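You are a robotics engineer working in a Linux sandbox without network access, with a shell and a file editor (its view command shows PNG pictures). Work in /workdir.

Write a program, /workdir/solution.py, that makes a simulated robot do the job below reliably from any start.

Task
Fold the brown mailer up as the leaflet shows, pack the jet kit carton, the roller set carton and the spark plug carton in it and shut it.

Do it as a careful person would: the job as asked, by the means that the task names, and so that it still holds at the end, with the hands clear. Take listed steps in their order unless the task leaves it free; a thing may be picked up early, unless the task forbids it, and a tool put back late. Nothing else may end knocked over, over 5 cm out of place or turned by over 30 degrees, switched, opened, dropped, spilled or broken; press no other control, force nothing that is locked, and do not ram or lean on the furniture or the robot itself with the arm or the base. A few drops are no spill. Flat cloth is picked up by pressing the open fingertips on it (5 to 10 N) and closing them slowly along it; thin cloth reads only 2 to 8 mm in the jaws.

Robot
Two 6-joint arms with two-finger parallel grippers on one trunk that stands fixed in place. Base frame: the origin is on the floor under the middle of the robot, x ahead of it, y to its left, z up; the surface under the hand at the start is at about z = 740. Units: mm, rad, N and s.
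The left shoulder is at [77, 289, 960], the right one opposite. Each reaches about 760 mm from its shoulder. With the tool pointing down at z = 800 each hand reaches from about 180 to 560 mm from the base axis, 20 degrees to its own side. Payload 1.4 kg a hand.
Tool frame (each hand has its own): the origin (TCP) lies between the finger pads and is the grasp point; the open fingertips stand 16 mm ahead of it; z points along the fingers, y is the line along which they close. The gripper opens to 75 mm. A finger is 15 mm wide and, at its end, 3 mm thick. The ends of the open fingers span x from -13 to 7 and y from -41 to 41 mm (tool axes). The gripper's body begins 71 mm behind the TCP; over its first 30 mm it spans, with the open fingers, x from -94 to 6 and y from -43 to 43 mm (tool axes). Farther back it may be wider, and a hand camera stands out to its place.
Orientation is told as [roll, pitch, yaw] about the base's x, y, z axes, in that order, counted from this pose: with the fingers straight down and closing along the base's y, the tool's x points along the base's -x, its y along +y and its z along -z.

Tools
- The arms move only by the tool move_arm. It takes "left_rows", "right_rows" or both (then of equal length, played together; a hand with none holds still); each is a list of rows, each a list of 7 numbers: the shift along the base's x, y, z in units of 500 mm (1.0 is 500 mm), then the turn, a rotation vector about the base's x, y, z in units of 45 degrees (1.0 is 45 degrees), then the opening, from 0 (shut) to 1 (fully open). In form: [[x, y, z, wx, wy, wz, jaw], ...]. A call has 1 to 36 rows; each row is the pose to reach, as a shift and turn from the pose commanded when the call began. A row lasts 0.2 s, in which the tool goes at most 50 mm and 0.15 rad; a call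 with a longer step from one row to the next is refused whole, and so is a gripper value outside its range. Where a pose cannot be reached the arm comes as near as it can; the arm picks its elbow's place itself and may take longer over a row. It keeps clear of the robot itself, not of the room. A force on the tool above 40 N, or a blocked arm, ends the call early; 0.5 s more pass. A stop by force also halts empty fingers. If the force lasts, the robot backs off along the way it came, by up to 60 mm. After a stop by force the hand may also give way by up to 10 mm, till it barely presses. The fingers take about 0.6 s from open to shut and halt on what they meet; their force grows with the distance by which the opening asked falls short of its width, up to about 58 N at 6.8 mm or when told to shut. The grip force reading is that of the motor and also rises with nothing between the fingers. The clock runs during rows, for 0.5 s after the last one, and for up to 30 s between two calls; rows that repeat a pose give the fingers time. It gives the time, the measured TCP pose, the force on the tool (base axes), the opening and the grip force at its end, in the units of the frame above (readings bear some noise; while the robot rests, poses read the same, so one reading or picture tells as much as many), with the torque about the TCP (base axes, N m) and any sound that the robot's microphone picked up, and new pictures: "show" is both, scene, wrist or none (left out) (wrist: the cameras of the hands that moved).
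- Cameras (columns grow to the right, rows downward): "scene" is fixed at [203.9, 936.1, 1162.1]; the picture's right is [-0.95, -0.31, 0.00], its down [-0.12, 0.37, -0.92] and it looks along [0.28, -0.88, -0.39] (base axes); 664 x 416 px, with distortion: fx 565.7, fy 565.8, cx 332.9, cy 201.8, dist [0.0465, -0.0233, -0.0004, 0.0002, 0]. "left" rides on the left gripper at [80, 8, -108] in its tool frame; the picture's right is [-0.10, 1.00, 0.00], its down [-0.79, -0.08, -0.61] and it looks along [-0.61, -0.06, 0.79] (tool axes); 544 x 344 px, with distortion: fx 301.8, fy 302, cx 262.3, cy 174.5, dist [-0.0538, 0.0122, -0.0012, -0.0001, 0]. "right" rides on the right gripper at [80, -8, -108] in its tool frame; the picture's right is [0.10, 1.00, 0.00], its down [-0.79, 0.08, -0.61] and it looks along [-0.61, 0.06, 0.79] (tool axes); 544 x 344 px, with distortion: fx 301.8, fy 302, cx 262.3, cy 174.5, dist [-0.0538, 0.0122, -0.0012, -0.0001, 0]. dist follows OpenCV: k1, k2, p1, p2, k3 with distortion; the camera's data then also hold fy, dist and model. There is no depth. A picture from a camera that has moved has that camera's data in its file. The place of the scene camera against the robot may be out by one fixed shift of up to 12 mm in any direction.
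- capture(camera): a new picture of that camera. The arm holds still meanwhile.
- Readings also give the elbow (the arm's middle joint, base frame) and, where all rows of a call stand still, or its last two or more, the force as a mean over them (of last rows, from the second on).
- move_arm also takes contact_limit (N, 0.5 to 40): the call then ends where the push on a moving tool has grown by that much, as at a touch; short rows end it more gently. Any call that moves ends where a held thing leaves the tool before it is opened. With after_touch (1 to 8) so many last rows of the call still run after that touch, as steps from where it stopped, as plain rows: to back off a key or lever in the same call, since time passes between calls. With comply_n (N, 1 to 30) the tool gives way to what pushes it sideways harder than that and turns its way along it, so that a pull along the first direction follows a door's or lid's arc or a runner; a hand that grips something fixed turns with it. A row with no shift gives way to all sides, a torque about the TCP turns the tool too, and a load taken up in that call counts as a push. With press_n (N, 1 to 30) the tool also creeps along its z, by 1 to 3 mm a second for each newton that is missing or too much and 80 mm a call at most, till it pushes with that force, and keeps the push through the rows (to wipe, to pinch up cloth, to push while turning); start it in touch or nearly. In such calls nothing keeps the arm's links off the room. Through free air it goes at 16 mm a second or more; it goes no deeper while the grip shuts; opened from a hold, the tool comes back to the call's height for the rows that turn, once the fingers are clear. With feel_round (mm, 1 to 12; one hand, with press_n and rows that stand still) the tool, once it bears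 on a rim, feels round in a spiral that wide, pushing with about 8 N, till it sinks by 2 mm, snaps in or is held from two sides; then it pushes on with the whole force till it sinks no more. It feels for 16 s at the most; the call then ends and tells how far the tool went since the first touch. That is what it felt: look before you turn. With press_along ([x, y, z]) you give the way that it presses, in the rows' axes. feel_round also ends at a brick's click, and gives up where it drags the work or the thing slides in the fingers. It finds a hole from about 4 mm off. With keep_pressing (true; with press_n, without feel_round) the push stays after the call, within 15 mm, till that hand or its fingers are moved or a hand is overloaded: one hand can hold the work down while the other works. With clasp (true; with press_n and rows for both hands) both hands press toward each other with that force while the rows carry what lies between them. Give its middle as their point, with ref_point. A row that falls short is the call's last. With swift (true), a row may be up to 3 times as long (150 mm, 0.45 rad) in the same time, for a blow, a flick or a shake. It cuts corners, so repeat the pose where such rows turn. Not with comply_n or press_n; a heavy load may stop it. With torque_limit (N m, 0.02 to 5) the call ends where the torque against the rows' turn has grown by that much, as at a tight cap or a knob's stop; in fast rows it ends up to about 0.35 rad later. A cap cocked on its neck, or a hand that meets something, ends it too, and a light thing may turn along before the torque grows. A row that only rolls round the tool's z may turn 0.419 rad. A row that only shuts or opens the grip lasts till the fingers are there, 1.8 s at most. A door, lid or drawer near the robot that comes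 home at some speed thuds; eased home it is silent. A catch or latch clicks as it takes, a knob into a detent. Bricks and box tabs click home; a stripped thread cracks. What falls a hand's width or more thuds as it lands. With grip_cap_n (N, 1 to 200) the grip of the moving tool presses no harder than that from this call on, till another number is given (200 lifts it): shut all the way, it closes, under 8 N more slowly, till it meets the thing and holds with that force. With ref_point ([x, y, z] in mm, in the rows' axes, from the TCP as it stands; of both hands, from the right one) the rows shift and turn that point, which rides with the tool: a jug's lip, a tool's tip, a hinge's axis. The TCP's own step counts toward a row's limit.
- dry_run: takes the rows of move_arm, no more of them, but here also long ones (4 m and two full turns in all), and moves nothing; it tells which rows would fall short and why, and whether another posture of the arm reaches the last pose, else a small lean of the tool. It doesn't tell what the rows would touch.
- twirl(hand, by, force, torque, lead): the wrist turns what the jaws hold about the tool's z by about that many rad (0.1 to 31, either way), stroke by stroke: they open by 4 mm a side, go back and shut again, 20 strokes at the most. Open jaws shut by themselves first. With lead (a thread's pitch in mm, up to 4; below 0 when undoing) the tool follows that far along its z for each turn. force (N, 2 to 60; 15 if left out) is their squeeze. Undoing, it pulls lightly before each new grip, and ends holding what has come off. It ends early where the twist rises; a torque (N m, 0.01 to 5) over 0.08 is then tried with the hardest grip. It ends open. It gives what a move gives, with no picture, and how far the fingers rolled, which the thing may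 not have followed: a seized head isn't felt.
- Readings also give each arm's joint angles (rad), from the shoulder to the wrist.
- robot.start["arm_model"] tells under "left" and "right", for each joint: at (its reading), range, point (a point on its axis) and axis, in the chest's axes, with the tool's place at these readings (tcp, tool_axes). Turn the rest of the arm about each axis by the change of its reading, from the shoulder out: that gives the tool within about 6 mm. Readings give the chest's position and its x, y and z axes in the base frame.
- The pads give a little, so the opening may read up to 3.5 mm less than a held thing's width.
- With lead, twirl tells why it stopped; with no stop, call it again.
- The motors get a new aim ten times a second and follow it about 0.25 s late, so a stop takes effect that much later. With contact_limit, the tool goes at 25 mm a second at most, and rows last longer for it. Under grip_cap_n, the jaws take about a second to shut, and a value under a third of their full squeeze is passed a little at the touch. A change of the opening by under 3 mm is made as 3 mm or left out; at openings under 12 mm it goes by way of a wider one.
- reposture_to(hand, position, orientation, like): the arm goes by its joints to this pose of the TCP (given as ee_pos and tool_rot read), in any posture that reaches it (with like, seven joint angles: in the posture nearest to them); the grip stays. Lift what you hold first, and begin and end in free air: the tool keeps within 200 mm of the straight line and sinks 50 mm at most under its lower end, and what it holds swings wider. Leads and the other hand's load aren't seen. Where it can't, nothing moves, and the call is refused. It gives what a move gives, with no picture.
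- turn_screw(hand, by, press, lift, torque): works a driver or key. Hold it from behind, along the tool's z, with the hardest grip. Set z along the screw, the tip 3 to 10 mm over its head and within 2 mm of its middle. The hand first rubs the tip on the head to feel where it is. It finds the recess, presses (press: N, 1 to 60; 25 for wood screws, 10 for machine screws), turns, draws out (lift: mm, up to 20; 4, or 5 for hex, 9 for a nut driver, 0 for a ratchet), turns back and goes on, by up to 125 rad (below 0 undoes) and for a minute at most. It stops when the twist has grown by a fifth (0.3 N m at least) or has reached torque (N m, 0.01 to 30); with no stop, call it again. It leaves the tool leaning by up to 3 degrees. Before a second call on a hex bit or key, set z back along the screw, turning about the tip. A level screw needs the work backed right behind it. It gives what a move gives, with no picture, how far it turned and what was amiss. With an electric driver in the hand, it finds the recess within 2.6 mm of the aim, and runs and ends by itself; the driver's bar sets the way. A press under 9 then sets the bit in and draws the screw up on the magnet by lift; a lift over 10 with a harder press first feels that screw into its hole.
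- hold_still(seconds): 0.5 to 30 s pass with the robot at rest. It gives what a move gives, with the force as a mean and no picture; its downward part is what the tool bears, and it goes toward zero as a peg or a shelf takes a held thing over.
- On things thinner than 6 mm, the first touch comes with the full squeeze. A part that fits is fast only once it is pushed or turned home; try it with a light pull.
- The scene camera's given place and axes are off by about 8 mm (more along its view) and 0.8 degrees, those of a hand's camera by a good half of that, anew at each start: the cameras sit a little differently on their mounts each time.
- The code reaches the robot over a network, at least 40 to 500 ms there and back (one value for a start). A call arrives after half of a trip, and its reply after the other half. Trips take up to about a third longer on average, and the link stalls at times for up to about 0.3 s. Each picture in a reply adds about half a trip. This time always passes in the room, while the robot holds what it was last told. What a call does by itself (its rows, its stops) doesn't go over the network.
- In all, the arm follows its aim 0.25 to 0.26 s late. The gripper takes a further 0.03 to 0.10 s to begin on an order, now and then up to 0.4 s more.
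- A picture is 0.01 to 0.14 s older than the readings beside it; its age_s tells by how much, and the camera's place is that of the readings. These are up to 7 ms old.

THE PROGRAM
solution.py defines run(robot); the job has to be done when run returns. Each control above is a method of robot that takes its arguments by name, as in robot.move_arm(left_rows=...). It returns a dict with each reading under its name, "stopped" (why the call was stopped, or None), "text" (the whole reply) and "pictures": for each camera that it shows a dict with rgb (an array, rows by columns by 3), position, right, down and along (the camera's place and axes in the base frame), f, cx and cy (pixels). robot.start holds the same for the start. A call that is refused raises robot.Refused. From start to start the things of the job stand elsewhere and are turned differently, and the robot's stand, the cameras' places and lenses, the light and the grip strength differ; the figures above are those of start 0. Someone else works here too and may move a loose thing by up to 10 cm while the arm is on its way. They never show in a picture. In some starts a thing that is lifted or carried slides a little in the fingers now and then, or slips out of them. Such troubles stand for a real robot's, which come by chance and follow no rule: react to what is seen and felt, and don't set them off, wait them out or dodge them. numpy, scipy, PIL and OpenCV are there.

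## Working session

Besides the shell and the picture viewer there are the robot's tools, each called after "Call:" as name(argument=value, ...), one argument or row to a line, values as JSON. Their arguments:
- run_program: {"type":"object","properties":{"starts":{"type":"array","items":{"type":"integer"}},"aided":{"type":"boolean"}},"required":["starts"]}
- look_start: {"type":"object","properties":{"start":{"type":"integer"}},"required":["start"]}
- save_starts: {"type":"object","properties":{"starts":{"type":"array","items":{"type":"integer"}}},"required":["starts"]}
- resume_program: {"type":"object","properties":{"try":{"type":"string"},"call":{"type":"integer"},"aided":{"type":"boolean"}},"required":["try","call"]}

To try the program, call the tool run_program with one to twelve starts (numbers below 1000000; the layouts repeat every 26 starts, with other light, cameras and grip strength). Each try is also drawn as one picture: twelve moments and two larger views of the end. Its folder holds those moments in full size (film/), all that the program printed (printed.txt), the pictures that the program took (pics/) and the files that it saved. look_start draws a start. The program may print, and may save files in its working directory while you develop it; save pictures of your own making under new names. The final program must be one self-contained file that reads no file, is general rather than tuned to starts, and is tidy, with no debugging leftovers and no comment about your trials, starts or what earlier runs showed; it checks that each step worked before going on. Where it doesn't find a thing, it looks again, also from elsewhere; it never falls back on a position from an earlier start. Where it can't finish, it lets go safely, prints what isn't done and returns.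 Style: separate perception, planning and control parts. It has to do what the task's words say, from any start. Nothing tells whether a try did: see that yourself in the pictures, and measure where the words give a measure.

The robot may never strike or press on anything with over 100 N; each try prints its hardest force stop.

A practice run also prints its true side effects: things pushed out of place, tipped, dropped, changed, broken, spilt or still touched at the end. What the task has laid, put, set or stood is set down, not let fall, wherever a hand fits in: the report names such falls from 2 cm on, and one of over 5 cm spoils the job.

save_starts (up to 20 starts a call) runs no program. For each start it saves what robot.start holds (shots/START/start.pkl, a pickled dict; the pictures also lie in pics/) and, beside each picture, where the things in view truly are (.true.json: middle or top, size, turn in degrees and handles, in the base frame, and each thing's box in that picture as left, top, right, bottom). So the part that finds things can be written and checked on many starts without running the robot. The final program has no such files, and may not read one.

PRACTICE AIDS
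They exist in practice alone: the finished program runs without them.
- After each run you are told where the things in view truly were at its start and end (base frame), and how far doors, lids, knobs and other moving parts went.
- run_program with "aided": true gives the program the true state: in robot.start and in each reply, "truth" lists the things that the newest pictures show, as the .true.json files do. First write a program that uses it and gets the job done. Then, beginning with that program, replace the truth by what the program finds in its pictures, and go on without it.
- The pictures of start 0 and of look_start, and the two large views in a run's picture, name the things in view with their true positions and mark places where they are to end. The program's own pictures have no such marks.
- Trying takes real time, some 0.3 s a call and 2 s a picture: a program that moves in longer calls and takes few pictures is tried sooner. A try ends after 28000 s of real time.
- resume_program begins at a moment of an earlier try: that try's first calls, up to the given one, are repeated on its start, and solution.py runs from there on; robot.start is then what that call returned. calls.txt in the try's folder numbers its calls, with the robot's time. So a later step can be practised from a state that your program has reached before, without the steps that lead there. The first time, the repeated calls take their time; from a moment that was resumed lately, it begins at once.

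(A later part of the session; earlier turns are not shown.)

View /workdir/runs/068_start221/film.png

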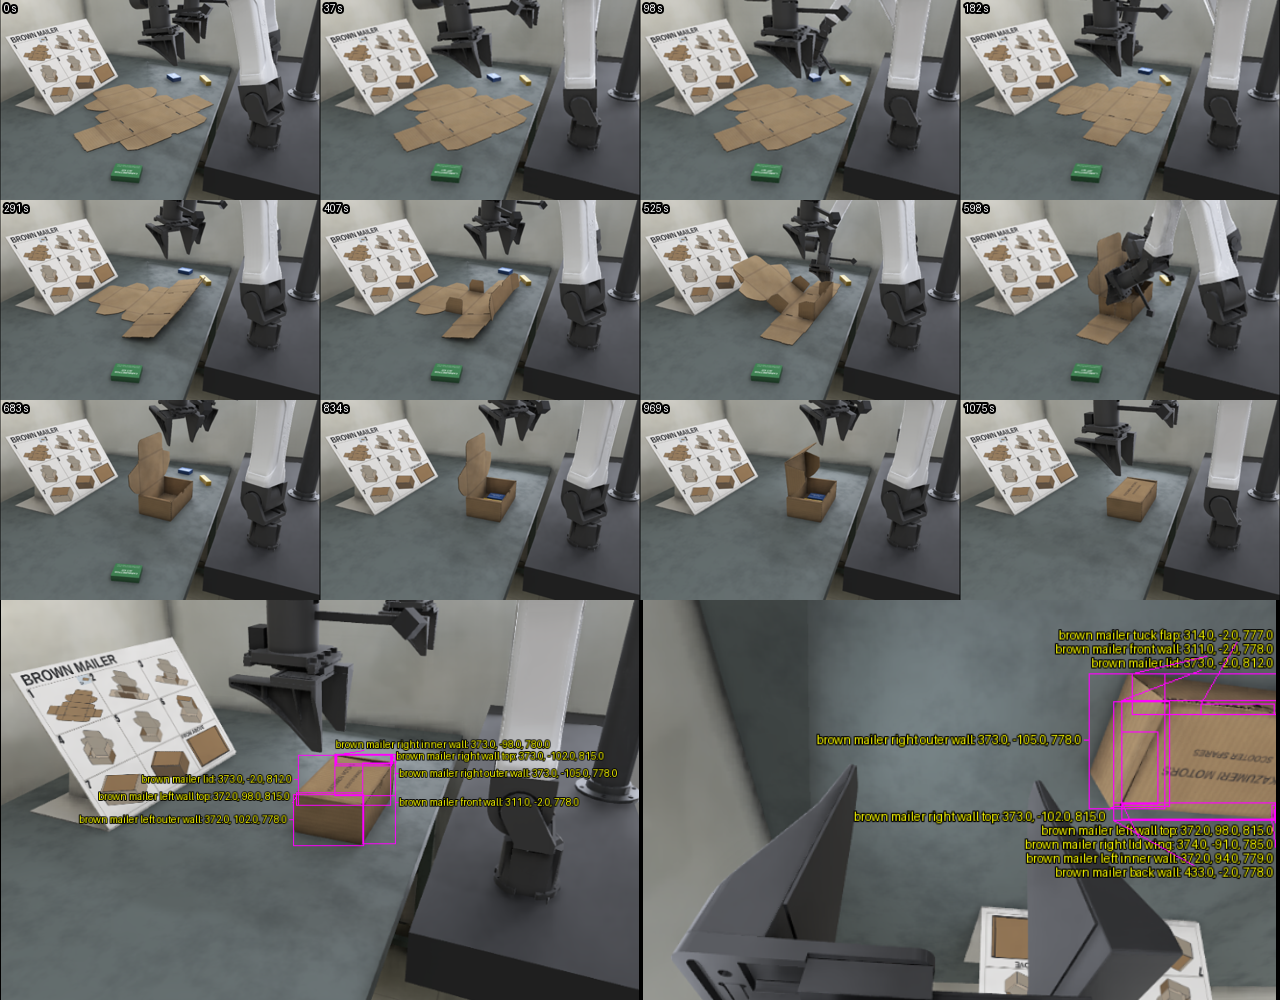

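```bash
cd /workdir && cat src/10_head.py src/25_things.py src/90_job.py
```

```text
"""Folds a flat mailer, packs three cartons into it and shuts it.

Parts: models (arms, hands, mailer, cartons), perception, planning, control, skills, and the job.
Units are mm, N and degrees; joint angles are in rad.  The mailer's frame has its origin on the table
under the middle of the base, u toward the lid, v to the left and z up.
"""
import copy
import re
from collections import namedtuple
from contextlib import contextmanager, suppress
from functools import partial
from itertools import product

import cv2
import numpy as np
from scipy.optimize import least_squares
from scipy.spatial import ConvexHull
from scipy.spatial.distance import cdist
from scipy.spatial.transform import Rotation

cv2.setNumThreads(1)

TABLE = 740.0
HANDS = ("left", "right")
CAMERAS = (*HANDS, "scene")
SIGN = {"left": 1, "right": -1}
OTHER = {"left": "right", "right": "left"}
UP = np.array([0.0, 0.0, 1.0])
DOWNWARD = np.diag([-1.0, 1.0, -1.0])
FULL_GAP = 75.0
FINGERTIP = np.array([0.0, 0.0, 16.0])


class Trouble(Exception):
    """A step did not work."""


class Stuck(Trouble):
    """Trying the step again would not help."""


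# ======================================================================================================
# Geometry
# ======================================================================================================

def sind(angle):
    return np.sin(np.radians(angle))


def cosd(angle):
    return np.cos(np.radians(angle))


def vec(*values):
    return np.array(values, float)


def unit(v):
    return v / np.maximum(np.linalg.norm(v, axis=-1, keepdims=True), 1e-9)


def wrap(angle, period=360.0):
    return (angle + period / 2) % period - period / 2


def rot(rotation_vector):
    return cv2.Rodrigues(np.array(rotation_vector, float))[0]


def rotvec(matrix):
    return Rotation.from_matrix(matrix).as_rotvec()


def rot_x(angle):
    return rot([np.radians(angle), 0, 0])


def rot_y(angle):
    return rot([0, np.radians(angle), 0])


def rot_z(angle):
    return rot([0, 0, np.radians(angle)])


def hand_axes(yaw, lean_u=0.0, lean_v=0.0):
    """Tool axes of a downward hand, turned by yaw, whose wrist leans toward +u and +v."""
    return rot(np.radians([-lean_v, lean_u, 0])) @ rot_z(yaw) @ DOWNWARD


def place(pose, points):
    """Base-frame positions of points given in a frame (x, y, yaw) on the table."""
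    return np.asarray(points, float) @ rot_z(pose[2]).T + vec(pose[0], pose[1], TABLE)


def unplace(pose, points):
    return (np.asarray(points, float) - vec(pose[0], pose[1], TABLE)) @ rot_z(pose[2])


def at_height(points, z):
    return np.c_[points, np.full(len(points), float(z))]


def border_samples(polygon, spacing, margin=2.0):
    """Points along the sides of a polygon, with their outward normals."""
    following = np.roll(polygon, -1, 0)
    sense = np.sign((polygon[:, 0] * following[:, 1] - polygon[:, 1] * following[:, 0]).sum())
    points, normals = [], []
    for a, b in zip(polygon, following):
        length = np.linalg.norm(b - a)
        if length > 2 * margin + 1:
            along = (b - a) / length
            for s in np.linspace(margin, length - margin, max(2, int(length / spacing))):
                points.append(a + s * along)
                normals.append(sense * vec(along[1], -along[0]))
    return np.array(points), np.array(normals)


def mirrored(half):
    """A polygon from its half with v > 0."""
    half = np.array(half, float)
    return np.vstack([half, half[::-1] * [1, -1]])


CARD = 3.0
REAR = vec(61.5, 0, CARD / 2)  # the middle of the crease between base and back wall
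OUTLINE = mirrored([
    (-124.2, 3.9), (-126.4, 7.3), (-129.8, 9.5), (-133.7, 10.3), (-133.7, 100), (-132, 100), (-129.8, 131.8),
    (-116, 156.8), (-68.4, 156.8), (-65, 151.7), (-62.5, 152), (-63, 176.3), (-59, 176.3), (-55.9, 253),
    (-44, 253.2), (-43, 255.3), (-21, 255.3), (-20, 253.1), (20, 253.1), (21, 255.3), (43, 255.3), (44, 253.2),
    (55.9, 253), (59, 176.3), (63, 176.3), (62.5, 152), (65, 151.7), (68.4, 156.8), (116, 156.8), (129.8, 131.8),
    (132, 100), (137.5, 100), (143.1, 115.4), (154, 129.7), (169, 143.3), (186.8, 155.5), (224.5, 155.5),
    (246.7, 94), (254, 92), (254, 87.7), (301.3, 87.2), (311.1, 83.1), (317.7, 76.3), (320.5, 66.9)])


def footprint(pose):
    return place(pose, at_height(OUTLINE, 0))


Panel = namedtuple("Panel", "parent pivot outward shape")


def mailer_panels():
    """The panels of the flat blank, parents first.  Each hinges at its pivot, across its outward way."""
    panels = {
        "base": Panel(None, (0, 0), (1, 0), mirrored([(-61.5, 103.3), (61.5, 103.3)])),
        "front wall": Panel("base", (-61.5, 0), (-1, 0), mirrored([(-133.7, 100), (-61.5, 100)])),
        "back wall": Panel("base", (61.5, 0), (1, 0), mirrored([(61.5, 100), (134.7, 100)])),
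        "lid": Panel("back wall", (134.7, 0), (1, 0), mirrored([(134.7, 92.3), (254.2, 92.3)])),
        "tuck": Panel("lid", (254.2, 0), (1, 0),
                      mirrored([(254.2, 87.5), (301.3, 87.2), (314, 80), (320.5, 66.9)]))}
    ear = np.array([(65, 100), (132, 100), (129.8, 131.8), (116, 156.8), (68.4, 156.8), (65, 151.7)])
    wing = [(137.5, 92.3), (246.7, 92.3), (224.5, 155.5), (186.8, 155.5), (169, 143.3), (154, 129.7),
            (143.1, 115.4)]
    for side, s in SIGN.items():
        for name, parent, shape in (
                ("front ear", "front wall", ear * [-1, 1]),
                ("back ear", "back wall", ear),
                ("outer wall", "base", [(-63, 103.3), (63, 103.3), (63, 176.3), (-63, 176.3)]),
                ("wall top", side + " outer wall", [(-59, 176.3), (59, 176.3), (59, 183.1), (-59, 183.1)]),
                ("inner wall", side + " wall top", [(-59, 183.1), (59, 183.1), (55.9, 253.5), (-55.9, 253.5)]),
                ("wing", "lid", wing)):
            shape = np.array(shape, float) * [1, s]
            panels[f"{side} {name}"] = Panel(parent, (0, shape[0, 1]), (0, s), shape)
    return panels


PANELS = mailer_panels()
RIMS = {name: border_samples(panel.shape, 20.0)[0] for name, panel in PANELS.items()}


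class Mailer:
    """Where the mailer is, how far it tips back about its rear crease, and how far each panel is folded."""

    def __init__(self, pose):
        self.pose = np.array(pose, float)
        self.angle = dict.fromkeys(PANELS, 0.0)
        self.tilt = 0.0

    def locked(self, side):
        """Whether a side wall is rolled all the way in."""
        return sum(self.angle[f"{side} {part}"] for part in ("outer wall", "wall top", "inner wall")) > 235

    def frames(self):
        """Per panel, the turn and shift that take its flat coordinates to the base frame."""
        turn = rot_z(self.pose[2]) @ rot_y(self.tilt)
        frames = {"base": (turn, place(self.pose, REAR) - turn @ REAR)}
        for name, panel in list(PANELS.items())[1:]:
            pivot = vec(*panel.pivot, CARD / 2)
            fold = rot(vec(panel.outward[1], -panel.outward[0], 0) * np.radians(self.angle[name]))
            turn, shift = frames[panel.parent]
            frames[name] = (turn @ fold, shift + turn @ (pivot - fold @ pivot))
        return frames

    def rims(self):
        """Points all round each panel."""
        return np.vstack([at_height(RIMS[name], CARD / 2) @ turn.T + shift
                          for name, (turn, shift) in self.frames().items()])


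CartonKind = namedtuple("CartonKind", "size hues saturation slot")
CARTONS = {"jet kit": CartonKind((70, 46, 17), (105, 175), 0.17, 1),
           "roller set": CartonKind((62, 44, 19), (-160, -90), 0.22, -1),
           "spark plug": CartonKind((84, 24, 21), (63, 100), 0.27, 0)}


class Carton(namedtuple("Carton", "name pose size floor")):
    """A carton whose first side runs along the pose's yaw, on a floor that high above the table."""

    def corners(self):
        length, width, height = self.size
        return place(self.pose, cuboid((-length / 2, length / 2), (-width / 2, width / 2),
                                       (self.floor, self.floor + height)))

    def footprint(self):
        return self.corners()[[0, 2, 6, 4]]


# ======================================================================================================
# The job
# ======================================================================================================

class Job:
    """Runs the skills in their order, looks at what each one did, and repeats it where it fell short."""

    SET_PER_DEGREE = 0.6  # the share of a bend that a crease keeps

    def __init__(self, robot):
        self.world = World()
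        self.motion = Motion(robot, self.world)
        self.scout = Scout(self.motion)
        self.walls, self.packer, self.lid = (skill(self.motion, self.scout)
                                             for skill in (WallFolder, Packer, LidCloser))
        self.rolls_left = dict.fromkeys(HANDS, 4)

    @property
    def angle(self):
        return self.world.mailer.angle

    def steps(self):
        return [("find the mailer and the cartons", self.scout.survey),
                ("bring the blank within reach", self.position_blank),
                ("fold up the front wall", self.fold_front_wall),
                *[(f"fold in the {side} back ear", partial(self.fold_back_ear, side)) for side in HANDS],
                *[(f"fold in the {side} front ear", partial(self.fold_front_ear, side)) for side in HANDS],
                ("fold up the back wall", self.walls.raise_back_wall),
                *[(f"roll the {side} side wall", partial(self.fold_side_wall, side)) for side in HANDS[::-1]],
                *[(f"pack the {name} carton", partial(self.pack, name)) for name in CARTONS],
                ("fold the tuck", self.fold_tuck),
                *[(f"fold the {side} wing", partial(self.fold_wing, side)) for side in HANDS],
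                ("crease the lid", self.fold_lid),
                ("shut the lid", self.shut_lid)]

    def position_blank(self):
        scout = self.scout
        target = working_pose(self.world.table, self.world.cartons.values())
        area = swept_area(self.world.mailer.pose, target)
        room = self.world.table.distances(area)
        for name in CARTONS:
            if self.world.table.read(room, self.world.cartons[name].footprint()).min() < 12:
                self.packer.set_aside(name, area)
        for _ in range(6):
            if (np.abs(target - self.world.mailer.pose) < vec(7, 25, 4)).all():
                break
            before = self.world.mailer.pose
            self.walls.slide_blank(target)
            scout.look()
            if (np.abs(before - self.world.mailer.pose) < vec(3, 6, 1)).all():
                break
        scout.calibrate(8)

    def crease(self, panel, bend, tops, rests, moved=()):
        """Bends a panel over, farther each time, until it comes to rest in the wanted range."""
        top, most = tops
        for _ in range(3):
            before = self.angle[panel]
            if before >= rests[0]:
                return
            bend(top)
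            self.angle[panel] = np.mean(rests)
            self.scout.look((panel, *moved))
            if self.angle[panel] > rests[0] - 25:
                top = min(most, top + (np.mean(rests) - self.angle[panel]) / self.SET_PER_DEGREE)
        if self.angle[panel] < rests[0] - 12:
            raise Trouble(f"the {panel} does not stay folded")

    def fold_front_wall(self):
        if self.angle["front wall"] < 25:
            self.walls.start_front_wall()
            self.angle.update({"front wall": 50.0, "back wall": 13.0})
            self.world.mailer.tilt = 13.0
            self.scout.look(("tilt", "back wall", "front wall"))
        if self.angle["front wall"] < 25:
            raise Trouble("no finger gets under the front wall")
        self.crease("front wall", self.walls.crease_front_wall, (148, 160), (80, 92),
                    ("left front ear", "right front ear"))

    def fold_back_ear(self, side):
        self.crease(f"{side} back ear", partial(self.walls.crease_back_ear, side), (160, 172), (80, 98))

    def fold_front_ear(self, side):
        self.crease(f"{side} front ear", partial(self.walls.crease_front_ear, side), (150, 165), (78, 96),
                    ("front wall",))

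    def fold_side_wall(self, side):
        walls, panels = self.walls, [f"{side} {part}" for part in ("outer wall", "wall top", "inner wall")]
        if side == "left":
            walls.grip_side_wall("right")
        elif self.motion.opening("left") > 10:
            walls.raise_back_wall()
        if self.angle[panels[0]] < 14:
            walls.start_side_wall(side)
            self.angle[panels[0]] = 23.0
            self.scout.look(panels[:1], hands=(side,))
        if self.angle[panels[0]] < 14:
            raise Trouble(f"no finger gets under the {side} side wall")
        while self.rolls_left[side]:
            self.rolls_left[side] -= 1
            if walls.roll_side_wall(side, creased=self.angle[panels[1]] + self.angle[panels[2]] > 40):
                break
            self.angle.update(zip(panels, (52.0, 48.0, 65.0)))
            self.scout.look(panels, hands=(side,))
        else:
            raise Stuck(f"the {side} side wall does not lock")
        self.angle.update(zip(panels, (90.0, 82.0, 98.0)))
        walls.let_go(OTHER[side])
        self.scout.look(("back wall",))

    def pack(self, name):
        if not any(map(self.packer.in_box, self.world.cartons.values())):
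            self.lid.centre_box()
        if not self.packer.in_box(self.world.cartons[name]):
            self.packer.pack(name)
        carton = find_packed(self.scout.look(), self.scout.colours, name, self.world.mailer.pose)
        self.world.cartons[name] = carton = carton or self.scout.search_carton(name)
        if not self.packer.in_box(carton):
            raise Trouble(f"the {name} carton is not in the mailer")

    def fold_tuck(self):
        self.lid.centre_box()
        self.crease("tuck", self.lid.crease_tuck, (116, 130), (48, 70), ("lid",))

    def fold_wing(self, side):
        self.lid.centre_box()
        self.crease(f"{side} wing", partial(self.lid.crease_wing, side), (163, 174), (88, 102), ("lid",))

    def fold_lid(self):
        self.lid.centre_box()
        self.crease("lid", self.lid.crease_lid, (38, 55), (9, 23), ("tuck",))

    def shut_lid(self):
        self.lid.shut()
        self.angle.update(lid=90.0, tuck=90.0)
        self.scout.look(("lid", "tuck"))
        if self.angle["lid"] + self.angle["back wall"] < 174:
            raise Trouble("the lid does not stay shut")

    def attempt(self, name, step, tries=6):
        """Runs a step.  After a mishap the hands let go, the mailer is looked for anew and the step starts over."""
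        for count in range(1, tries + 1):
            try:
                if count > 1 and self.world.table:
                    self.scout.look(MailerFit.NAMES)
                return step()
            except Trouble as trouble:
                self.motion.withdraw()
                if count == tries or isinstance(trouble, Stuck):
                    raise
                print(f"Trying again to {name}: {trouble}.")


def run(robot):
    job = Job(robot)
    steps = job.steps()
    for done, (name, step) in enumerate(steps):
        try:
            job.attempt(name, step)
        except Trouble as trouble:
            print(f"Stopped: {trouble}.  Not done: {'; '.join(name for name, _ in steps[done:])}.")
            return
    with suppress(Trouble):
        job.scout.park()
    print("The mailer is folded, packed and shut.")
```

```bash
cd /workdir && cat src/80_walls.py
```

```text
FRONT, RIGHT = vec(-1, 0, 0), vec(0, -1, 0)


def flap_axes(outward, yaw, lean, pitch=0.0):
    """Tool axes with the wrist leaning outward, and by pitch toward the hand's camera."""
    return rot(np.cross(UP, outward) * np.radians(lean)) @ rot_z(yaw) @ DOWNWARD @ rot_y(-pitch)


def on_flap(pivot, outward, radius, angle, behind=0.0):
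    """A point on a flap that hinges on the table, the way along the flap, and the way in which it folds."""
    along, folding = outward * cosd(angle) + UP * sind(angle), UP * cosd(angle) - outward * sind(angle)
    return vec(*pivot, CARD / 2) + radius * along - behind * folding, along, folding


class Skill:
    """What all skills share: the robot's motion, what has been seen, and ways to hold the mailer."""

    def __init__(self, motion, scout):
        self.motion, self.scout, self.world = motion, scout, motion.world

    @property
    def angle(self):
        return self.world.mailer.angle

    def near_side(self):
        return "left" if self.world.mailer.pose[1] > 0 else "right"

    def stance(self, worker):
        return Stance(self.motion, self.world.mailer.pose, worker)

    @staticmethod
    def press(stance, spot, force):
        stance.move(hold=[spot.shifted(0, 0, 25)])
        stance.move(hold=[spot, spot.pushing(0, 0, -force)], step=6)

    @staticmethod
    def unpress(stance, spot):
        stance.move(hold=[spot])
        stance.move(hold=[spot.shifted(0, 0, 30), spot.shifted(0, 10, 120)])

    def check_grip(self, name, part, layers=1):
        if abs(self.motion.opening(name) - layers * CARD) > 2.3:
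            raise Trouble(f"the {name} hand has missed the {part}")

    def slide_box(self, name, end):
        """Slides the mailer to a pose with the hand that grips it."""
        if np.allclose(end, self.world.mailer.pose):
            return
        grip = self.stance(name).from_base(self.motion.hands[name].goal)
        self.motion.move({name: [Stance(self.motion, pose, name).to_base(grip.relaxed())
                                 for pose in np.linspace(self.world.mailer.pose, end, 6)]}, step=8)
        self.world.mailer.pose = end
        self.stance(name).move([grip.relaxed(), grip])


class WallFolder(Skill):
    """Turns the flat blank into an open box."""

    LEVER_V = -72

    def slide_blank(self, target):
        """Drags the flat blank toward a pose with one fingertip of either hand."""
        motion, start = self.motion, self.world.mailer.pose
        for share in (1, 0.6, 0.3, 0.15):
            end = start + share * (target - start)
            spots = drag_spots(motion.arms, self.world, start, end)
            if spots:
                break
        else:
            raise Trouble("the blank lies out of reach")
        paths = {}
        for name, spot in spots.items():
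            motion.hands[name].use(FINGERTIP)
            track = np.array([place(pose, spot) for pose in np.linspace(start, end, 9)])
            paths[name] = [Way(point, easy_axes(motion.arms[name], point), 0, 2.2 * heading - 5 * UP)
                           for point, heading in zip(track, unit(np.gradient(track, axis=0)))]
        firsts = {name: path[0].relaxed() for name, path in paths.items()}
        motion.reach({name: way.shifted(0, 0, 60) for name, way in firsts.items()})
        motion.move({name: [way.shifted(0, 0, 10), way, way.pushing(0, 0, -5)] for name, way in firsts.items()}, 12)
        motion.sweep(paths)
        lasts = {name: motion.where(name).opened(0) for name in HANDS}
        motion.move({name: [way.pushing(0, 0, -5), way, way.shifted(0, 0, 80)] for name, way in lasts.items()})
        self.world.mailer.pose = end

    def start_front_wall(self):
        """Levers the front of the blank off the table, slips a finger under it and swings the wall up."""
        stance, v = self.stance(self.near_side()), self.LEVER_V
        stance.work_with(FULL_GAP / 2)
        anchor = Way(vec(92, -10, 2), hand_axes(-25, 0, 38), 0)

        def finger(u, z, lean, push=(0, 0, 0)):
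            return Way(vec(u, v, z), flap_axes(FRONT, 90, lean), FULL_GAP, push)

        def lever(lean, follow, depth, top, push):
            def edge(angle):
                at = on_flap((61.5, v), FRONT, 191, angle + 0.3 * depth, 2.5)[0]
                slope = angle + min(angle / 2, 7)
                return finger(at[0], at[2] - depth, lean + follow * slope, push * vec(cosd(slope), 0, -sind(slope)))

            stance.move([finger(-143, 30, lean), finger(-141, 9, lean)])
            stance.move([finger(-139, -1, lean, (0, 0, -6))], step=8)
            stance.move([finger(-131, -1, lean, (push, 0, -6))] * 2 + [edge(0)] * 3,
                        [anchor.pushing(3 - push, 0, -20)], step=4)
            stance.move([edge(angle) for angle in range(top + 1)], step=4)
            self.motion.pause(4)
            low = edge(0.3 * top).relaxed()
            stance.move([edge(angle) for angle in np.arange(top, 0.65 * top, -2)]
                        + [low, finger(low.at[0] - 22, low.at[2], lean)], step=8)
            stance.move(hold=[anchor.pushing(0, 0, -20)])

        stance.reach(finger(-150, 60, 4).shifted(0, -30, 0), anchor.shifted(0, 20, 90))
        self.press(stance, anchor, 20)
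        if self.angle["back wall"] < 3:
            lever(lean=3.5, follow=-0.4, depth=0, top=23, push=6.0)
        if self.angle["back wall"] < 9:
            lever(lean=15, follow=0.25, depth=7, top=44, push=4.5)
        stance.move([finger(-138, 24, 13), finger(-128, 9, 16), finger(-110, 4, 25),
                     finger(-110, -1, 25, (1, 0, -4))], step=10)
        anchor, before = Way(vec(28, 20, 2), hand_axes(-20, 5, 34), 0), anchor
        stance.move(hold=[before, before.shifted(0, 0, 45), anchor.shifted(0, 0, 45)], step=15)
        self.press(stance, anchor, 22)
        stance.move([self.behind_front_wall(angle, FULL_GAP) for angle in range(25, 91, 5)], step=8)
        stance.move([finger(-130, 45, 18), finger(-130, 100, 18)], step=15)
        self.unpress(stance, anchor)

    def behind_front_wall(self, angle, gap):
        lean = np.interp(angle, [110, 130], [25, 20])
        axes = flap_axes(FRONT, 90, lean)
        at, along, folding = on_flap((-61.5, self.LEVER_V), FRONT, 72, angle, CARD / 2)
        return Way(at + 17 * (axes[:, 2] if angle < 90 - lean else -along), axes, gap,
                   4 * folding - along * np.interp(angle, [30, 70], [3, 0]))

    def crease_front_wall(self, top):
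        """Bends the front wall far enough over for it to spring back upright."""
        stance = self.stance(self.near_side())
        stance.work_with(-3)
        anchor = Way(vec(28, 20, 2), hand_axes(-20, 5, 34), 0)
        ready = Way(vec(-125, self.LEVER_V, 35), flap_axes(FRONT, 90, 12), 0)
        stance.reach(ready.shifted(0, 0, 70), anchor.shifted(0, 10, 100))
        self.press(stance, anchor, 22)
        stance.move([ready], step=20)
        stance.move([self.behind_front_wall(angle, 0) for angle in np.linspace(55, top, 20)], step=8)
        end = self.behind_front_wall(top, 0)
        stance.move([end.pushing(*np.interp(top, [125, 148, 160], [5, 16, 23]) * unit(unit(end.push) - UP))] * 3)
        self.motion.pause(7)
        back = [self.behind_front_wall(angle, 0).relaxed() for angle in np.linspace(top - 8, 70, 4)]
        stance.move(back + [back[-1].shifted(-10, 0, 60)], step=10)
        self.unpress(stance, anchor)

    def crease_back_ear(self, side, top):
        """Folds a back ear over with one open finger while its wall is still low."""
        stance, u = self.stance(side), 103
        stance.work_with(-FULL_GAP / 2)
        anchor = Way(vec(-15, 35, 2), hand_axes(-30, -5, 32), 0)
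        rise = UP * (u - 61.5) * np.tan(np.radians(self.angle["back wall"]))

        def finger(at, lean=30, push=(0, 0, 0)):
            return Way(vec(*at), rot_y(-14) @ flap_axes(RIGHT, 0, lean), FULL_GAP, push)

        def behind(angle):
            lean = np.interp(angle, [0, 60, 90, 150], [30, 40, 40, 20])
            at, along, folding = on_flap((u, -100), RIGHT, 56, angle, CARD / 2)
            way = finger(at + rise * np.interp(angle, [90, 150], [1.2, 0.5]), lean,
                         1.5 * folding - along * np.interp(angle, [20, 60], [3.5, 0]))
            overlap = np.interp(angle, [0, 50], [6, 13])
            return way.backed(-overlap) if angle < 90 - lean else way.shifted(*-overlap * along)

        stance.reach(finger((u - 30, -190, 100)), anchor.shifted(10, 0, 125))
        stance.move([finger((u, -172, 12))], [anchor.shifted(8, 0, 40)])
        self.press(stance, anchor, 18)
        stance.move([finger((u, -166, 0), push=(0, 0, -4))], step=6)
        stance.move([finger((u, -152, 0), push=(0, 3.5, -3))] * 2, step=4)
        for first, last in ((0, 50), (50, 120), (120, top)):
            stance.move([behind(angle) for angle in np.linspace(first, last, 12)], step=8)
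        self.motion.pause(7)
        back = [behind(angle).relaxed() for angle in np.linspace(top, 70, 8)]
        stance.move(back + [finger(back[-1].at + vec(-20, -15, 60))], step=10)
        self.unpress(stance, anchor)

    def crease_front_ear(self, side, top):
        """Swings a front ear round the end of its standing wall, which the other hand grips."""
        stance = self.stance(side)

        def on_wall(tilt, angle, gap=0, radius=50):
            at = on_flap((-61.5, 62 + 0.4 * (radius - 50)), FRONT, radius, angle)[0]
            return Way(REAR + rot_y(tilt) @ (at - REAR), rot_y(tilt + angle - 90) @ hand_axes(-90, 0, 22), gap)

        def behind(angle, distance=4.5):
            along, folding = vec(sind(angle), -cosd(angle), 0), vec(cosd(angle), sind(angle), 0)
            return Way(vec(-64, -100, 35) + 43 * along - distance * folding,
                       flap_axes(-folding, max(angle - 90, -70), 18), 0, 1.5 * folding)

        tilt, wall = self.world.mailer.tilt, self.angle["front wall"]
        ready = behind(0, 35).relaxed()
        stance.reach(ready.shifted(0, 0, 100), on_wall(tilt, wall, 38, 115))
        stance.move([ready], [on_wall(tilt, wall, 38)], step=20)
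        stance.move(hold=[on_wall(tilt, wall)] * 4 + [on_wall(0, 85), on_wall(0, 85).pushing(0, 0, -8)], step=8)
        self.check_grip(stance.holder, "front wall")
        lifted = [stance.to_base(way) for way in [on_wall(0, 88), on_wall(tilt, 90)] + [on_wall(tilt, 88, 38)] * 3
                  + [on_wall(tilt, 88, 38, 115)]]
        stance.follow_holder()
        stance.sweep([behind(angle) for angle in np.linspace(0, top, 20)], stride=4, limit=4)
        self.motion.pause(7)
        back = [behind(angle).relaxed() for angle in np.linspace(top, 60, 8)]
        stance.move(back, step=10)
        stance.move([back[-1].shifted(0, 0, 100)])
        self.motion.move({stance.holder: lifted}, step=15)

    def turn_back_wall(self):
        """Grips the left back ear and turns the back wall up as far as the wrist allows; keeps the grip."""
        stance = self.stance("left")
        start = self.angle["back wall"]

        def on_ear(angle, gap=0):
            at = on_flap((61.5, -100), -FRONT, 46, angle, -28)[0]
            return Way(at, hand_axes(0, start - angle - 3), gap)

        ready = on_ear(start, 38)
        stance.reach(Way(ready.at + vec(-25, 0, 75), hand_axes(0, -20), 38))
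        stance.move([ready.shifted(0, 0, 40), ready], step=15)
        stance.move([on_ear(start)] * 5)
        self.check_grip("left", "back ear")
        end = min(start + 63, 90)
        stance.move([on_ear(angle).pushing(0, 0, -8) for angle in np.linspace(start, end, 16)]
                    + [on_ear(end).pushing(0, 0, -12)])
        return end

    def trim_back_wall(self, change, force=12):
        """Turns the gripped back wall on, or back."""
        stance = self.stance("left")
        grip = stance.from_base(self.motion.hands["left"].goal)
        turns = [rot_y(-angle) for angle in np.linspace(0, change, 2 + int(abs(change) / 4))]
        stance.move([Way(REAR + turn @ (grip.at - REAR), turn @ grip.axes, 0, (0, 0, -force)) for turn in turns])

    def let_go(self, name, away=(-10, 0, 90)):
        stance = self.stance(name)
        grip = stance.from_base(self.motion.hands[name].goal).relaxed()
        stance.move([grip] * 2 + [grip.opened(32)] * 4 + [grip.opened(32).shifted(*away)], step=25)

    def raise_back_wall(self):
        """Leaves the left hand holding the back wall upright."""
        weight = Way(vec(-25, 160, 2), hand_axes(0, 0, 25), 0)
        for _ in range(4):
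            stance = self.stance("left")
            stance.reach(hold=weight.shifted(0, 10, 110))
            self.press(stance, weight, 6)
            for _ in range(3):
                self.scout.look(("tilt", "back wall"), hands=("left",))
                end = self.turn_back_wall()
                if end > 86:
                    break
                self.motion.pause(5)
                self.trim_back_wall(-25, force=3)
                self.let_go("left", (-30, 0, 70))
            self.unpress(stance, weight)
            self.angle["back wall"] = end
            self.slide_box("left", roomy_pose(self.world.mailer.pose))
            for _ in range(3):
                self.scout.look(("back wall",), hands=("right",))
                miss = 87.8 - (self.angle["back wall"] - self.world.mailer.tilt)
                if abs(miss) < 2:
                    return
                if abs(miss) > 12:
                    break
                self.trim_back_wall(miss)
            self.let_go("left")
            self.scout.look(("tilt", "back wall"))
        raise Trouble("the back wall does not come up")

    def grip_side_wall(self, side):
        stance = self.stance(side)
        grip = Way(vec(-8, -100, 35), flap_axes(RIGHT, 0, 0, 25), 38)
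        stance.reach(grip.shifted(-25, -5, 95))
        stance.move([grip], step=20)
        stance.move([grip.opened(0)] * 4 + [grip.opened(0).pushing(0, 0, -6)])
        self.check_grip(side, "side wall", layers=3)

    def start_side_wall(self, side):
        """Rolls the box a little with the holding hand, slips a finger under the side flap and lifts it."""
        stance, u = self.stance(side), -8
        stance.work_with(-FULL_GAP / 2)
        grip, edge = stance.from_base(self.motion.hands[stance.holder].goal), vec(0, 104, 0)

        def rolled(angle, force):
            return Way(edge + rot_x(-angle) @ (grip.at - edge), rot_x(-angle) @ grip.axes, 0, (0, 0, -force))

        def under(angle):
            at, along, folding = on_flap((u, -103.3), RIGHT, 148, angle, CARD / 2)
            way = Way(at, flap_axes(RIGHT, 0, 36, 12), FULL_GAP, folding - along)
            return way.backed(-18)

        outside = under(0)._replace(at=vec(u, -268, 4)).relaxed()
        stance.reach(outside.shifted(0, 0, 90))
        stance.move([outside], step=25)
        stance.move(hold=[rolled(angle, 6) for angle in (0, 2, 4, 6, 8)])
        stance.move([outside.shifted(0, 32, 0)], step=8)
        stance.move(hold=[rolled(4, 6), rolled(0, 6), rolled(0, 12)], step=8)
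        stance.move([under(angle) for angle in range(8, 57, 4)], step=10)
        self.motion.pause(2)
        back = [under(angle).relaxed() for angle in (45, 35, 25)]
        stance.move(back + [back[-1].shifted(0, -35, -5), back[-1].shifted(0, -45, 90)], step=15)

    def roll_side_wall(self, side, creased):
        """Raises the outer wall, leads the inner wall over the ears and tells whether its tabs clicked home."""
        stance, u = self.stance(side), -8

        def rising(angle):
            at, _, folding = on_flap((u, -103.3), RIGHT, np.interp(angle, [0, 50], [138, 128]), angle,
                                     np.interp(angle, [0, 50], [0, 4]))
            return Way(at, flap_axes(RIGHT, 0, np.interp(angle, [10, 35], [42, 50]), 25), 0, folding)

        def over(angle):
            folding = vec(0, cosd(angle), -sind(angle))
            at = (vec(u, -101.5, 75) + 50 * vec(0, sind(angle), cosd(angle))
                  - folding * np.interp(angle, [0, 90, 135], [5, 2, 0]))
            axes = flap_axes(RIGHT, 0, np.interp(angle, [0, 30, 90, 135], [50, 50, 30, 0]), 25)
            gap = np.interp(angle, [0, 30, 60, 90, 135], [0, 45, 68, 64, 40])
            return Way(at - axes[:, 1] * gap / 2, axes, gap, folding * np.interp(angle, [90, 135], [2, 0]))

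        def astride(z, gap, lean=0):
            v = -104.8 + max(gap, 14) / 2 - (75 - z) * sind(lean) * gap / 36
            return Way(vec(u, v, z), flap_axes(RIGHT, 0, -lean, 25), gap)

        def curled(angle):
            way = Way(on_flap((u, -103.3), RIGHT, 55, angle, CARD / 2)[0], flap_axes(RIGHT, 0, 50, 25), FULL_GAP)
            return way.shifted(*way.axes[:, 1] * FULL_GAP / 2)

        if creased:
            path = [curled(angle) for angle in range(35, 91, 5)] + [over(angle) for angle in np.linspace(90, 135, 7)]
        else:
            path = [rising(angle) for angle in range(10, 91, 5)] + [over(angle) for angle in np.linspace(0, 135, 19)]
        ready = path[0].relaxed().shifted(0, -50 if creased else -12, 0)
        stance.reach(ready.shifted(0, 0, 110))
        stance.move([ready], step=25)
        stance.move(path, step=12)
        if self.motion.lag(side)[2] < -16:
            raise Trouble(f"the {side} inner wall does not go down")
        stance.move([astride(30, 36), astride(10, 36, 5)], step=6)
        self.motion.sounds = ""
        for gap in (28, 20, 14):
            stance.move([astride(12, gap + 4, 5), astride(12, gap, 5)])
        for squeeze, lean, push in ((12, 4, 3), (12, 7, 5), (25, 1, 5), (25, 4, 7)):
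            # The tabs ride on the base until they are over their slots; a light, sliding grip draws them in.
            if "click" not in self.motion.sounds:
                stance.move([astride(16, 0, lean)] * 6, grip_cap_n=squeeze)
                slide = [astride(9, 0, lean).pushing(0, -1.5, -force) for force in (12, 12, push, push)]
                stance.move([astride(16, 0, lean)] * 2 + slide, grip_cap_n=5)
                stance.move([astride(9, 14, lean).pushing(0, -1.5, -push)] * 3)
        free = astride(14, 0).shifted(0, -2, 0).opened(30)
        stance.move([free] * 3 + [free.shifted(-22, 0, 110)], grip_cap_n=200)
        return "click" in self.motion.sounds
```

```bash
cd /workdir && cat src/85_pack.py
```

```text
class Packer(Skill):
    """Moves cartons about the table and into the box."""

    GRIP_FORCE = 10
    PITCHES = (30, 35, 25)  # at these a hand fits between the front wall and the raised lid

    def in_box(self, carton):
        u, v, _ = np.abs(unplace(self.world.mailer.pose, place(carton.pose, UP)))
        return u < 61 and v < 100

    def pick_up(self, name, grip):
        """Takes a carton after a last close look at it."""
        scout, motion, carton, hand = self.scout, self.motion, self.world.cartons[name], grip.hand
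        way = Way(*grip.on(carton), FULL_GAP, 0 * UP)
        motion.swing({OTHER[hand]: parked(motion.arms[OTHER[hand]])})
        motion.hands[hand].use(FINGERTIP)
        motion.reach({hand: way.backed(30).shifted(0, 0, 70)})
        motion.move({hand: [way.backed(10).shifted(0, 0, 40)]})
        seen = find_carton([scout.capture(hand)], scout.colours, name, carton.floor)
        if seen:
            seen.pose[2] = carton.pose[2] + wrap(seen.pose[2] - carton.pose[2], 180)
        if not seen or np.abs(seen.pose - carton.pose).max() > 20:
            motion.move({hand: [way.backed(30).shifted(0, 0, 80)]})
            self.world.cartons[name] = seen or scout.search_carton(name)
            raise Trouble(f"the {name} carton has moved")
        self.world.cartons[name] = seen
        way = Way(*grip.on(seen), min(seen.size[1] + 22, FULL_GAP), 0 * UP)
        motion.move({hand: [way.shifted(0, 0, 28), way]}, step=14)
        motion.move({hand: [way.opened(0)] * 4}, grip_cap_n=self.GRIP_FORCE)
        if abs(motion.opening(hand) - seen.size[1]) > 6:
            self.world.missed_grips.append((name, grip))
            raise Trouble(f"the hand missed the {name} carton")

    @contextmanager
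    def carrying(self, name, hand):
        """Lifts a gripped carton, watches for its slipping out, and notes where the hand last had it."""
        motion = self.motion
        motion.carrying = True
        try:
            motion.move({hand: [motion.hands[hand].goal.shifted(0, 0, 30)]}, step=15)
            yield
        finally:
            motion.carrying = False
            at, axes = motion.where(hand)[:2]
            pose = np.r_[at[:2], np.degrees(np.arctan2(-axes[0, 1], axes[1, 1]))]
            self.world.cartons[name] = self.world.cartons[name]._replace(pose=pose)

    def set_aside(self, name, keep_clear):
        """Moves a carton to a free, handy place."""
        scout, motion, carton = self.scout, self.motion, self.world.cartons[name]
        others = [other.footprint() for other in self.world.cartons.values() if other is not carton]
        for cost, grip in easiest_grips(motion.arms, self.world, carton, (30, 15, 45, 0, 55, -15), off_centre=True):
            spot = free_spot(motion.arms, self.world, carton, keep_clear + others, grip)
            if spot and cost < 40:
                break
        else:
            raise Trouble(f"no hand can move the {name} carton to a free place")
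        hand, down = grip.hand, Way(*grip.on(spot), 0, 0 * UP)
        self.pick_up(name, grip)
        with self.carrying(name, hand):
            motion.reach({hand: down.shifted(0, 0, 36)})
            motion.move({hand: [down, down.pushing(0, 0, -2)]}, step=8)
        free = down.opened(min(spot.size[1] + 20, FULL_GAP))
        motion.move({hand: [free] * 3 + [free.shifted(0, 0, 30), free.backed(10).shifted(0, 0, 45)]}, grip_cap_n=200)
        self.world.cartons[name] = find_carton([scout.capture(hand)], scout.colours, name) or scout.search_carton(name)

    def pack(self, name):
        """Sets a carton down in the box and nudges it to its side."""
        cost, grip = easiest_grips(self.motion.arms, self.world, self.world.cartons[name], self.PITCHES)[0]
        if cost > 2.5:
            self.set_aside(name, [footprint(self.world.mailer.pose)])
            _, grip = easiest_grips(self.motion.arms, self.world, self.world.cartons[name], self.PITCHES)[0]
        self.pick_up(name, grip)
        hand = grip.hand
        stance = self.stance(hand)
        width = self.world.cartons[name].size[1]
        slot = -SIGN[hand] * CARTONS[name].slot
        down = Way(vec(3, 36 * slot, CARD + 5), hand_axes(0, -grip.pitch), 0)
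        with self.carrying(name, hand):
            stance.reach(down._replace(at=vec(-15, -190, 45)))
            stance.move([down._replace(at=vec(-15, -175, 100)), down.shifted(-8, 0, 92), down.shifted(0, 0, 70)])
            stance.move([down, down.pushing(0, 0, -2)], step=10)
        free = down.opened(width + 8)
        stance.move([free] * 3, grip_cap_n=200)
        if slot:
            free = Way(down.at + vec(0, 19 * slot, 7), rot_x(12 * slot) @ down.axes, free.gap)
            stance.move([free.pushing(0, 0.5 * slot, 0), free.shifted(0, -4 * slot, 0)], step=4)
            free = free.shifted(0, -4 * slot, 0)
        stance.move([free.shifted(0, -5 * slot, 25), free.shifted(-15, -15 * slot, 110)], step=20)


def toward_lid(angle):
    """The direction of a panel that hangs on the upright back wall, folded by angle in all."""
    return vec(-sind(angle), 0, cosd(angle))


class LidCloser(Skill):
    """Creases the lid's tuck and wings and shuts the lid."""

    LID = 119.5

    def hinge(self, v):
        """A point on the lid's hinge."""
        return on_flap((61.5, v), -FRONT, 73.2, self.angle["back wall"])[0]

    def lid_lean(self):
        return self.angle["lid"] + self.angle["back wall"] - 90

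    @staticmethod
    def on_front_wall(gap, height=50):
        return Way(vec(-61.5 - 0.035 * height, 62 + 0.4 * (height - 50), height), hand_axes(-90, 0, 22), gap)

    def grip_front_wall(self, stance):
        stance.reach(hold=self.on_front_wall(38, 125))
        stance.move(hold=[self.on_front_wall(38)], step=20)
        stance.move(hold=[self.on_front_wall(0)] * 4 + [self.on_front_wall(0).pushing(0, 0, -14)])
        self.check_grip(stance.holder, "front wall")

    def release_front_wall(self, stance):
        stance.move(hold=[self.on_front_wall(0), *[self.on_front_wall(38)] * 4, self.on_front_wall(38, 125)], step=20)
        stance.move(hold=[self.on_front_wall(38, 150).shifted(-10, 90, 0)])

    def centre_box(self):
        """Slides the box by its front wall to where both hands reach it well."""
        start = self.world.mailer.pose
        end = box_pose(self.world.table, start)
        if (np.abs(end - start) < vec(12, 18, 5)).all():
            return
        self.grip_front_wall(self.stance("right"))
        self.slide_box("left", end)
        self.release_front_wall(self.stance("right"))
        self.scout.look()

    def lid_stance(self):
        """The left hand holds the box, unless its side wall stands beyond the table's edge."""
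        supported = self.world.table.depth(place(self.world.mailer.pose, vec(-10, 103, 0))) > 15
        return self.stance("right" if supported else "left")

    @contextmanager
    def held_down(self, stance):
        """Holds the box down by the outer edge of its side wall, out of the lid's way."""
        spot = Way(vec(-10, 103, 74), hand_axes(0, -15, 28), 6)
        stance.reach(hold=spot.shifted(-20, 40, 55))
        stance.move(hold=[spot.shifted(0, 0, 25), spot.shifted(0, 0, 7)], step=10)
        spot = spot.shifted(0, (spot.at - stance.tip(stance.holder))[1], 0)
        stance.move(hold=[spot, spot.pushing(0, -1.5, -15)], step=4)
        self.check_hold(stance)
        yield
        free = spot.shifted(0, 4, 0).opened(18)
        stance.move(hold=[spot, free, free])
        self.unpress(stance, free)

    def check_hold(self, stance):
        if np.linalg.norm(self.motion.lag(stance.holder)) > 11:
            raise Trouble("the holding hand has lost the box")

    def crease_tuck(self, top):
        """Grips the tuck and turns it about its crease, leaning the lid back as it goes."""
        stance = self.stance("right")
        start = vec(self.lid_lean(), self.angle["tuck"])

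        def on_tuck(lid, tuck, gap=0, force=0.0):
            at = self.hinge(-52) + self.LID * toward_lid(lid) + 30 * toward_lid(lid + tuck)
            return Way(at, rot_y(-lid - tuck) @ hand_axes(90, 0, -45), gap, -force * toward_lid(lid + 90))

        self.grip_front_wall(stance)
        stance.reach(on_tuck(*start, 45).backed(95))
        stance.move([on_tuck(*start, 45)], step=25)
        stance.move([on_tuck(*start)] * 3)
        self.check_grip(stance.worker, "tuck")
        stance.move([on_tuck(*state, 0, 2.8) for state in np.linspace(start, (-30, top), 24)])
        self.motion.pause(6)
        stance.move([on_tuck(*state) for state in np.linspace((-30, top), (-12, 70), 8)])
        free = on_tuck(-12, 70, 38)
        stance.move([free] * 4 + [free.backed(100)])
        self.release_front_wall(stance)

    def crease_wing(self, side, top):
        """Swings a wing round the lid's edge with one finger and pinches it against the lid."""
        stance, z = self.stance(side), 124
        hinge = self.hinge(0)
        u = hinge[0] - (z - hinge[2]) * np.tan(np.radians(self.lid_lean()))
        axes = hand_axes(-90, 0, -42)
        lever = 45 if self.angle[f"{side} wing"] < 15 else 39  # a fresh crease is stiffer

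        def behind(angle):
            along, opening = vec(-sind(angle), -cosd(angle), 0), vec(cosd(angle), -sind(angle), 0)
            turned = rot_z(np.interp(angle, [0, 60], [15, 0])) @ axes
            give = np.interp(angle, [0, 15, 45, 70, 110], [0, 7, 7, 4, 0])  # the lid yields to the push
            at = (vec(u - give, -92.3, z + 7 * sind(angle) ** 2) + np.interp(angle, [35, 90], [lever, 38]) * along
                  + np.interp(angle, [45, 90], [6, 2]) * opening)
            gap = np.interp(angle, [0, 90, 135], [20, 65, 40])
            return Way(at + turned[:, 1] * gap / 2, turned, gap,
                       -opening * np.interp(angle, [40, 100, 135], [3.5, 2.5, 1]))

        def astride(gap):
            return Way(vec(u + CARD / 2 - min(gap, 30) / 2, -55, z), axes, gap)

        self.grip_front_wall(stance)
        ready = behind(0).relaxed().shifted(18, 0, 0)
        stance.reach(ready._replace(at=vec(-10, -200, 140)))
        stance.move([ready.shifted(0, -50, 0), ready])
        for first in (0, 45, 90):
            stance.move([behind(angle) for angle in np.linspace(first, first + 45, 7)], step=8)
        stance.move([astride(gap) for gap in np.linspace(36, 4.6 + 0.6 * (180 - top), 7)])
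        self.motion.pause(6)
        free = astride(FULL_GAP)
        stance.move([astride(gap) for gap in (20, 30, 45, 60)] + [free] * 2)
        stance.move([free.shifted(0, -75, 10), free.shifted(-50, -140, 60)], step=20)
        self.release_front_wall(stance)

    def crease_lid(self, top):
        """Bends the lid forward with the fingertips from behind."""
        stance, hinge = self.lid_stance(), self.hinge(-25)

        def behind(angle, force=0.0):
            at = hinge + 102 * toward_lid(angle) - np.interp(angle, [-12, 32], [18, 4]) * toward_lid(angle + 90)
            return Way(at, rot_y(-15) @ hand_axes(90, 0, -30), 0, force * toward_lid(angle + 90))

        start = self.lid_lean()
        ready = behind(start).shifted(10, 0, 0)
        with self.held_down(stance):
            stance.reach(ready.shifted(-50, -130, 30))
            stance.move([ready.shifted(0, -90, 0), ready])
            stance.sweep([behind(angle, 2.5) for angle in np.linspace(start, top, 12)], limit=3)
            self.motion.pause(4)
            stance.move([behind(angle) for angle in np.linspace(top, 0.3 * top, 6)], step=12)
            stance.move([behind(0.3 * top).shifted(0, -30, 40), behind(0.3 * top).shifted(-40, -130, 40)])

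    def shut(self):
        """Leads the tuck down behind the front wall with one finger, then presses the lid with the other."""
        stance, hinge = self.lid_stance(), self.hinge(-25)

        def on_tuck(lid, tuck):
            axes = rot_y(min(-3, 90 - lid - tuck / 2)) @ hand_axes(90, 0, -30)
            tuck_folding, lid_folding = toward_lid(lid + tuck + 90), toward_lid(lid + 90)
            at = hinge + self.LID * toward_lid(lid) + 40 * toward_lid(lid + tuck) - 2 * tuck_folding
            gap = ((at - hinge) @ lid_folding + CARD / 2) / (axes[:, 1] @ lid_folding)
            gap = np.clip(gap + np.interp(40 * toward_lid(lid + tuck) @ axes[:, 2], [8, 24], [22, 4]), 0, FULL_GAP)
            tuck_force = 4 * np.clip((tuck - 59) / 42, 0, 1)
            lid_force = max(0, 170 - tuck_force * (40 + self.LID * cosd(tuck))) / 85 * (lid > 10)
            return Way(at - axes[:, 1] * gap / 2, axes, gap, tuck_force * tuck_folding + lid_force * lid_folding)

        def on_lid(lid, force):
            axes = rot_y(-12) @ hand_axes(90, 0, -30)
            return Way(hinge + radius * toward_lid(lid) + axes[:, 1] * 32, axes, 64, force * toward_lid(lid + 90))

        states = [(self.lid_lean(), self.angle["tuck"])]
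        states += [state for state in ((12, 85), (30, 100), (48, 112), (62, 112), (72, 106))
                   if state[0] > min(states[0][0] + 5, 60)]
        path = [on_tuck(*state) for a, b in zip(states, states[1:]) for state in np.linspace(a, b, 7)[1:]]
        radius = np.linalg.norm(path[-1].at - path[-1].axes[:, 1] * path[-1].gap / 2 - hinge)
        ready = on_tuck(*states[0]).relaxed().opened(64)
        with self.held_down(stance):
            stance.reach(ready.shifted(-20, -110, 40))
            stance.move([ready.shifted(0, -70, 40), ready.shifted(0, 0, 30)])
            stance.sweep(path, stride=2, tolerance=14)
            self.check_hold(stance)
            stance.sweep([on_lid(lid, 2.5) for lid in np.linspace(72, 88, 6)], stride=1, tolerance=16)
            stance.move([on_lid(90, 4)] * 3 + [on_lid(90, 8)] * 2, step=6)
            self.motion.pause(6)
            stance.move([on_lid(90, 0), on_lid(90, 0).shifted(-20, -40, 110)], step=10)
```

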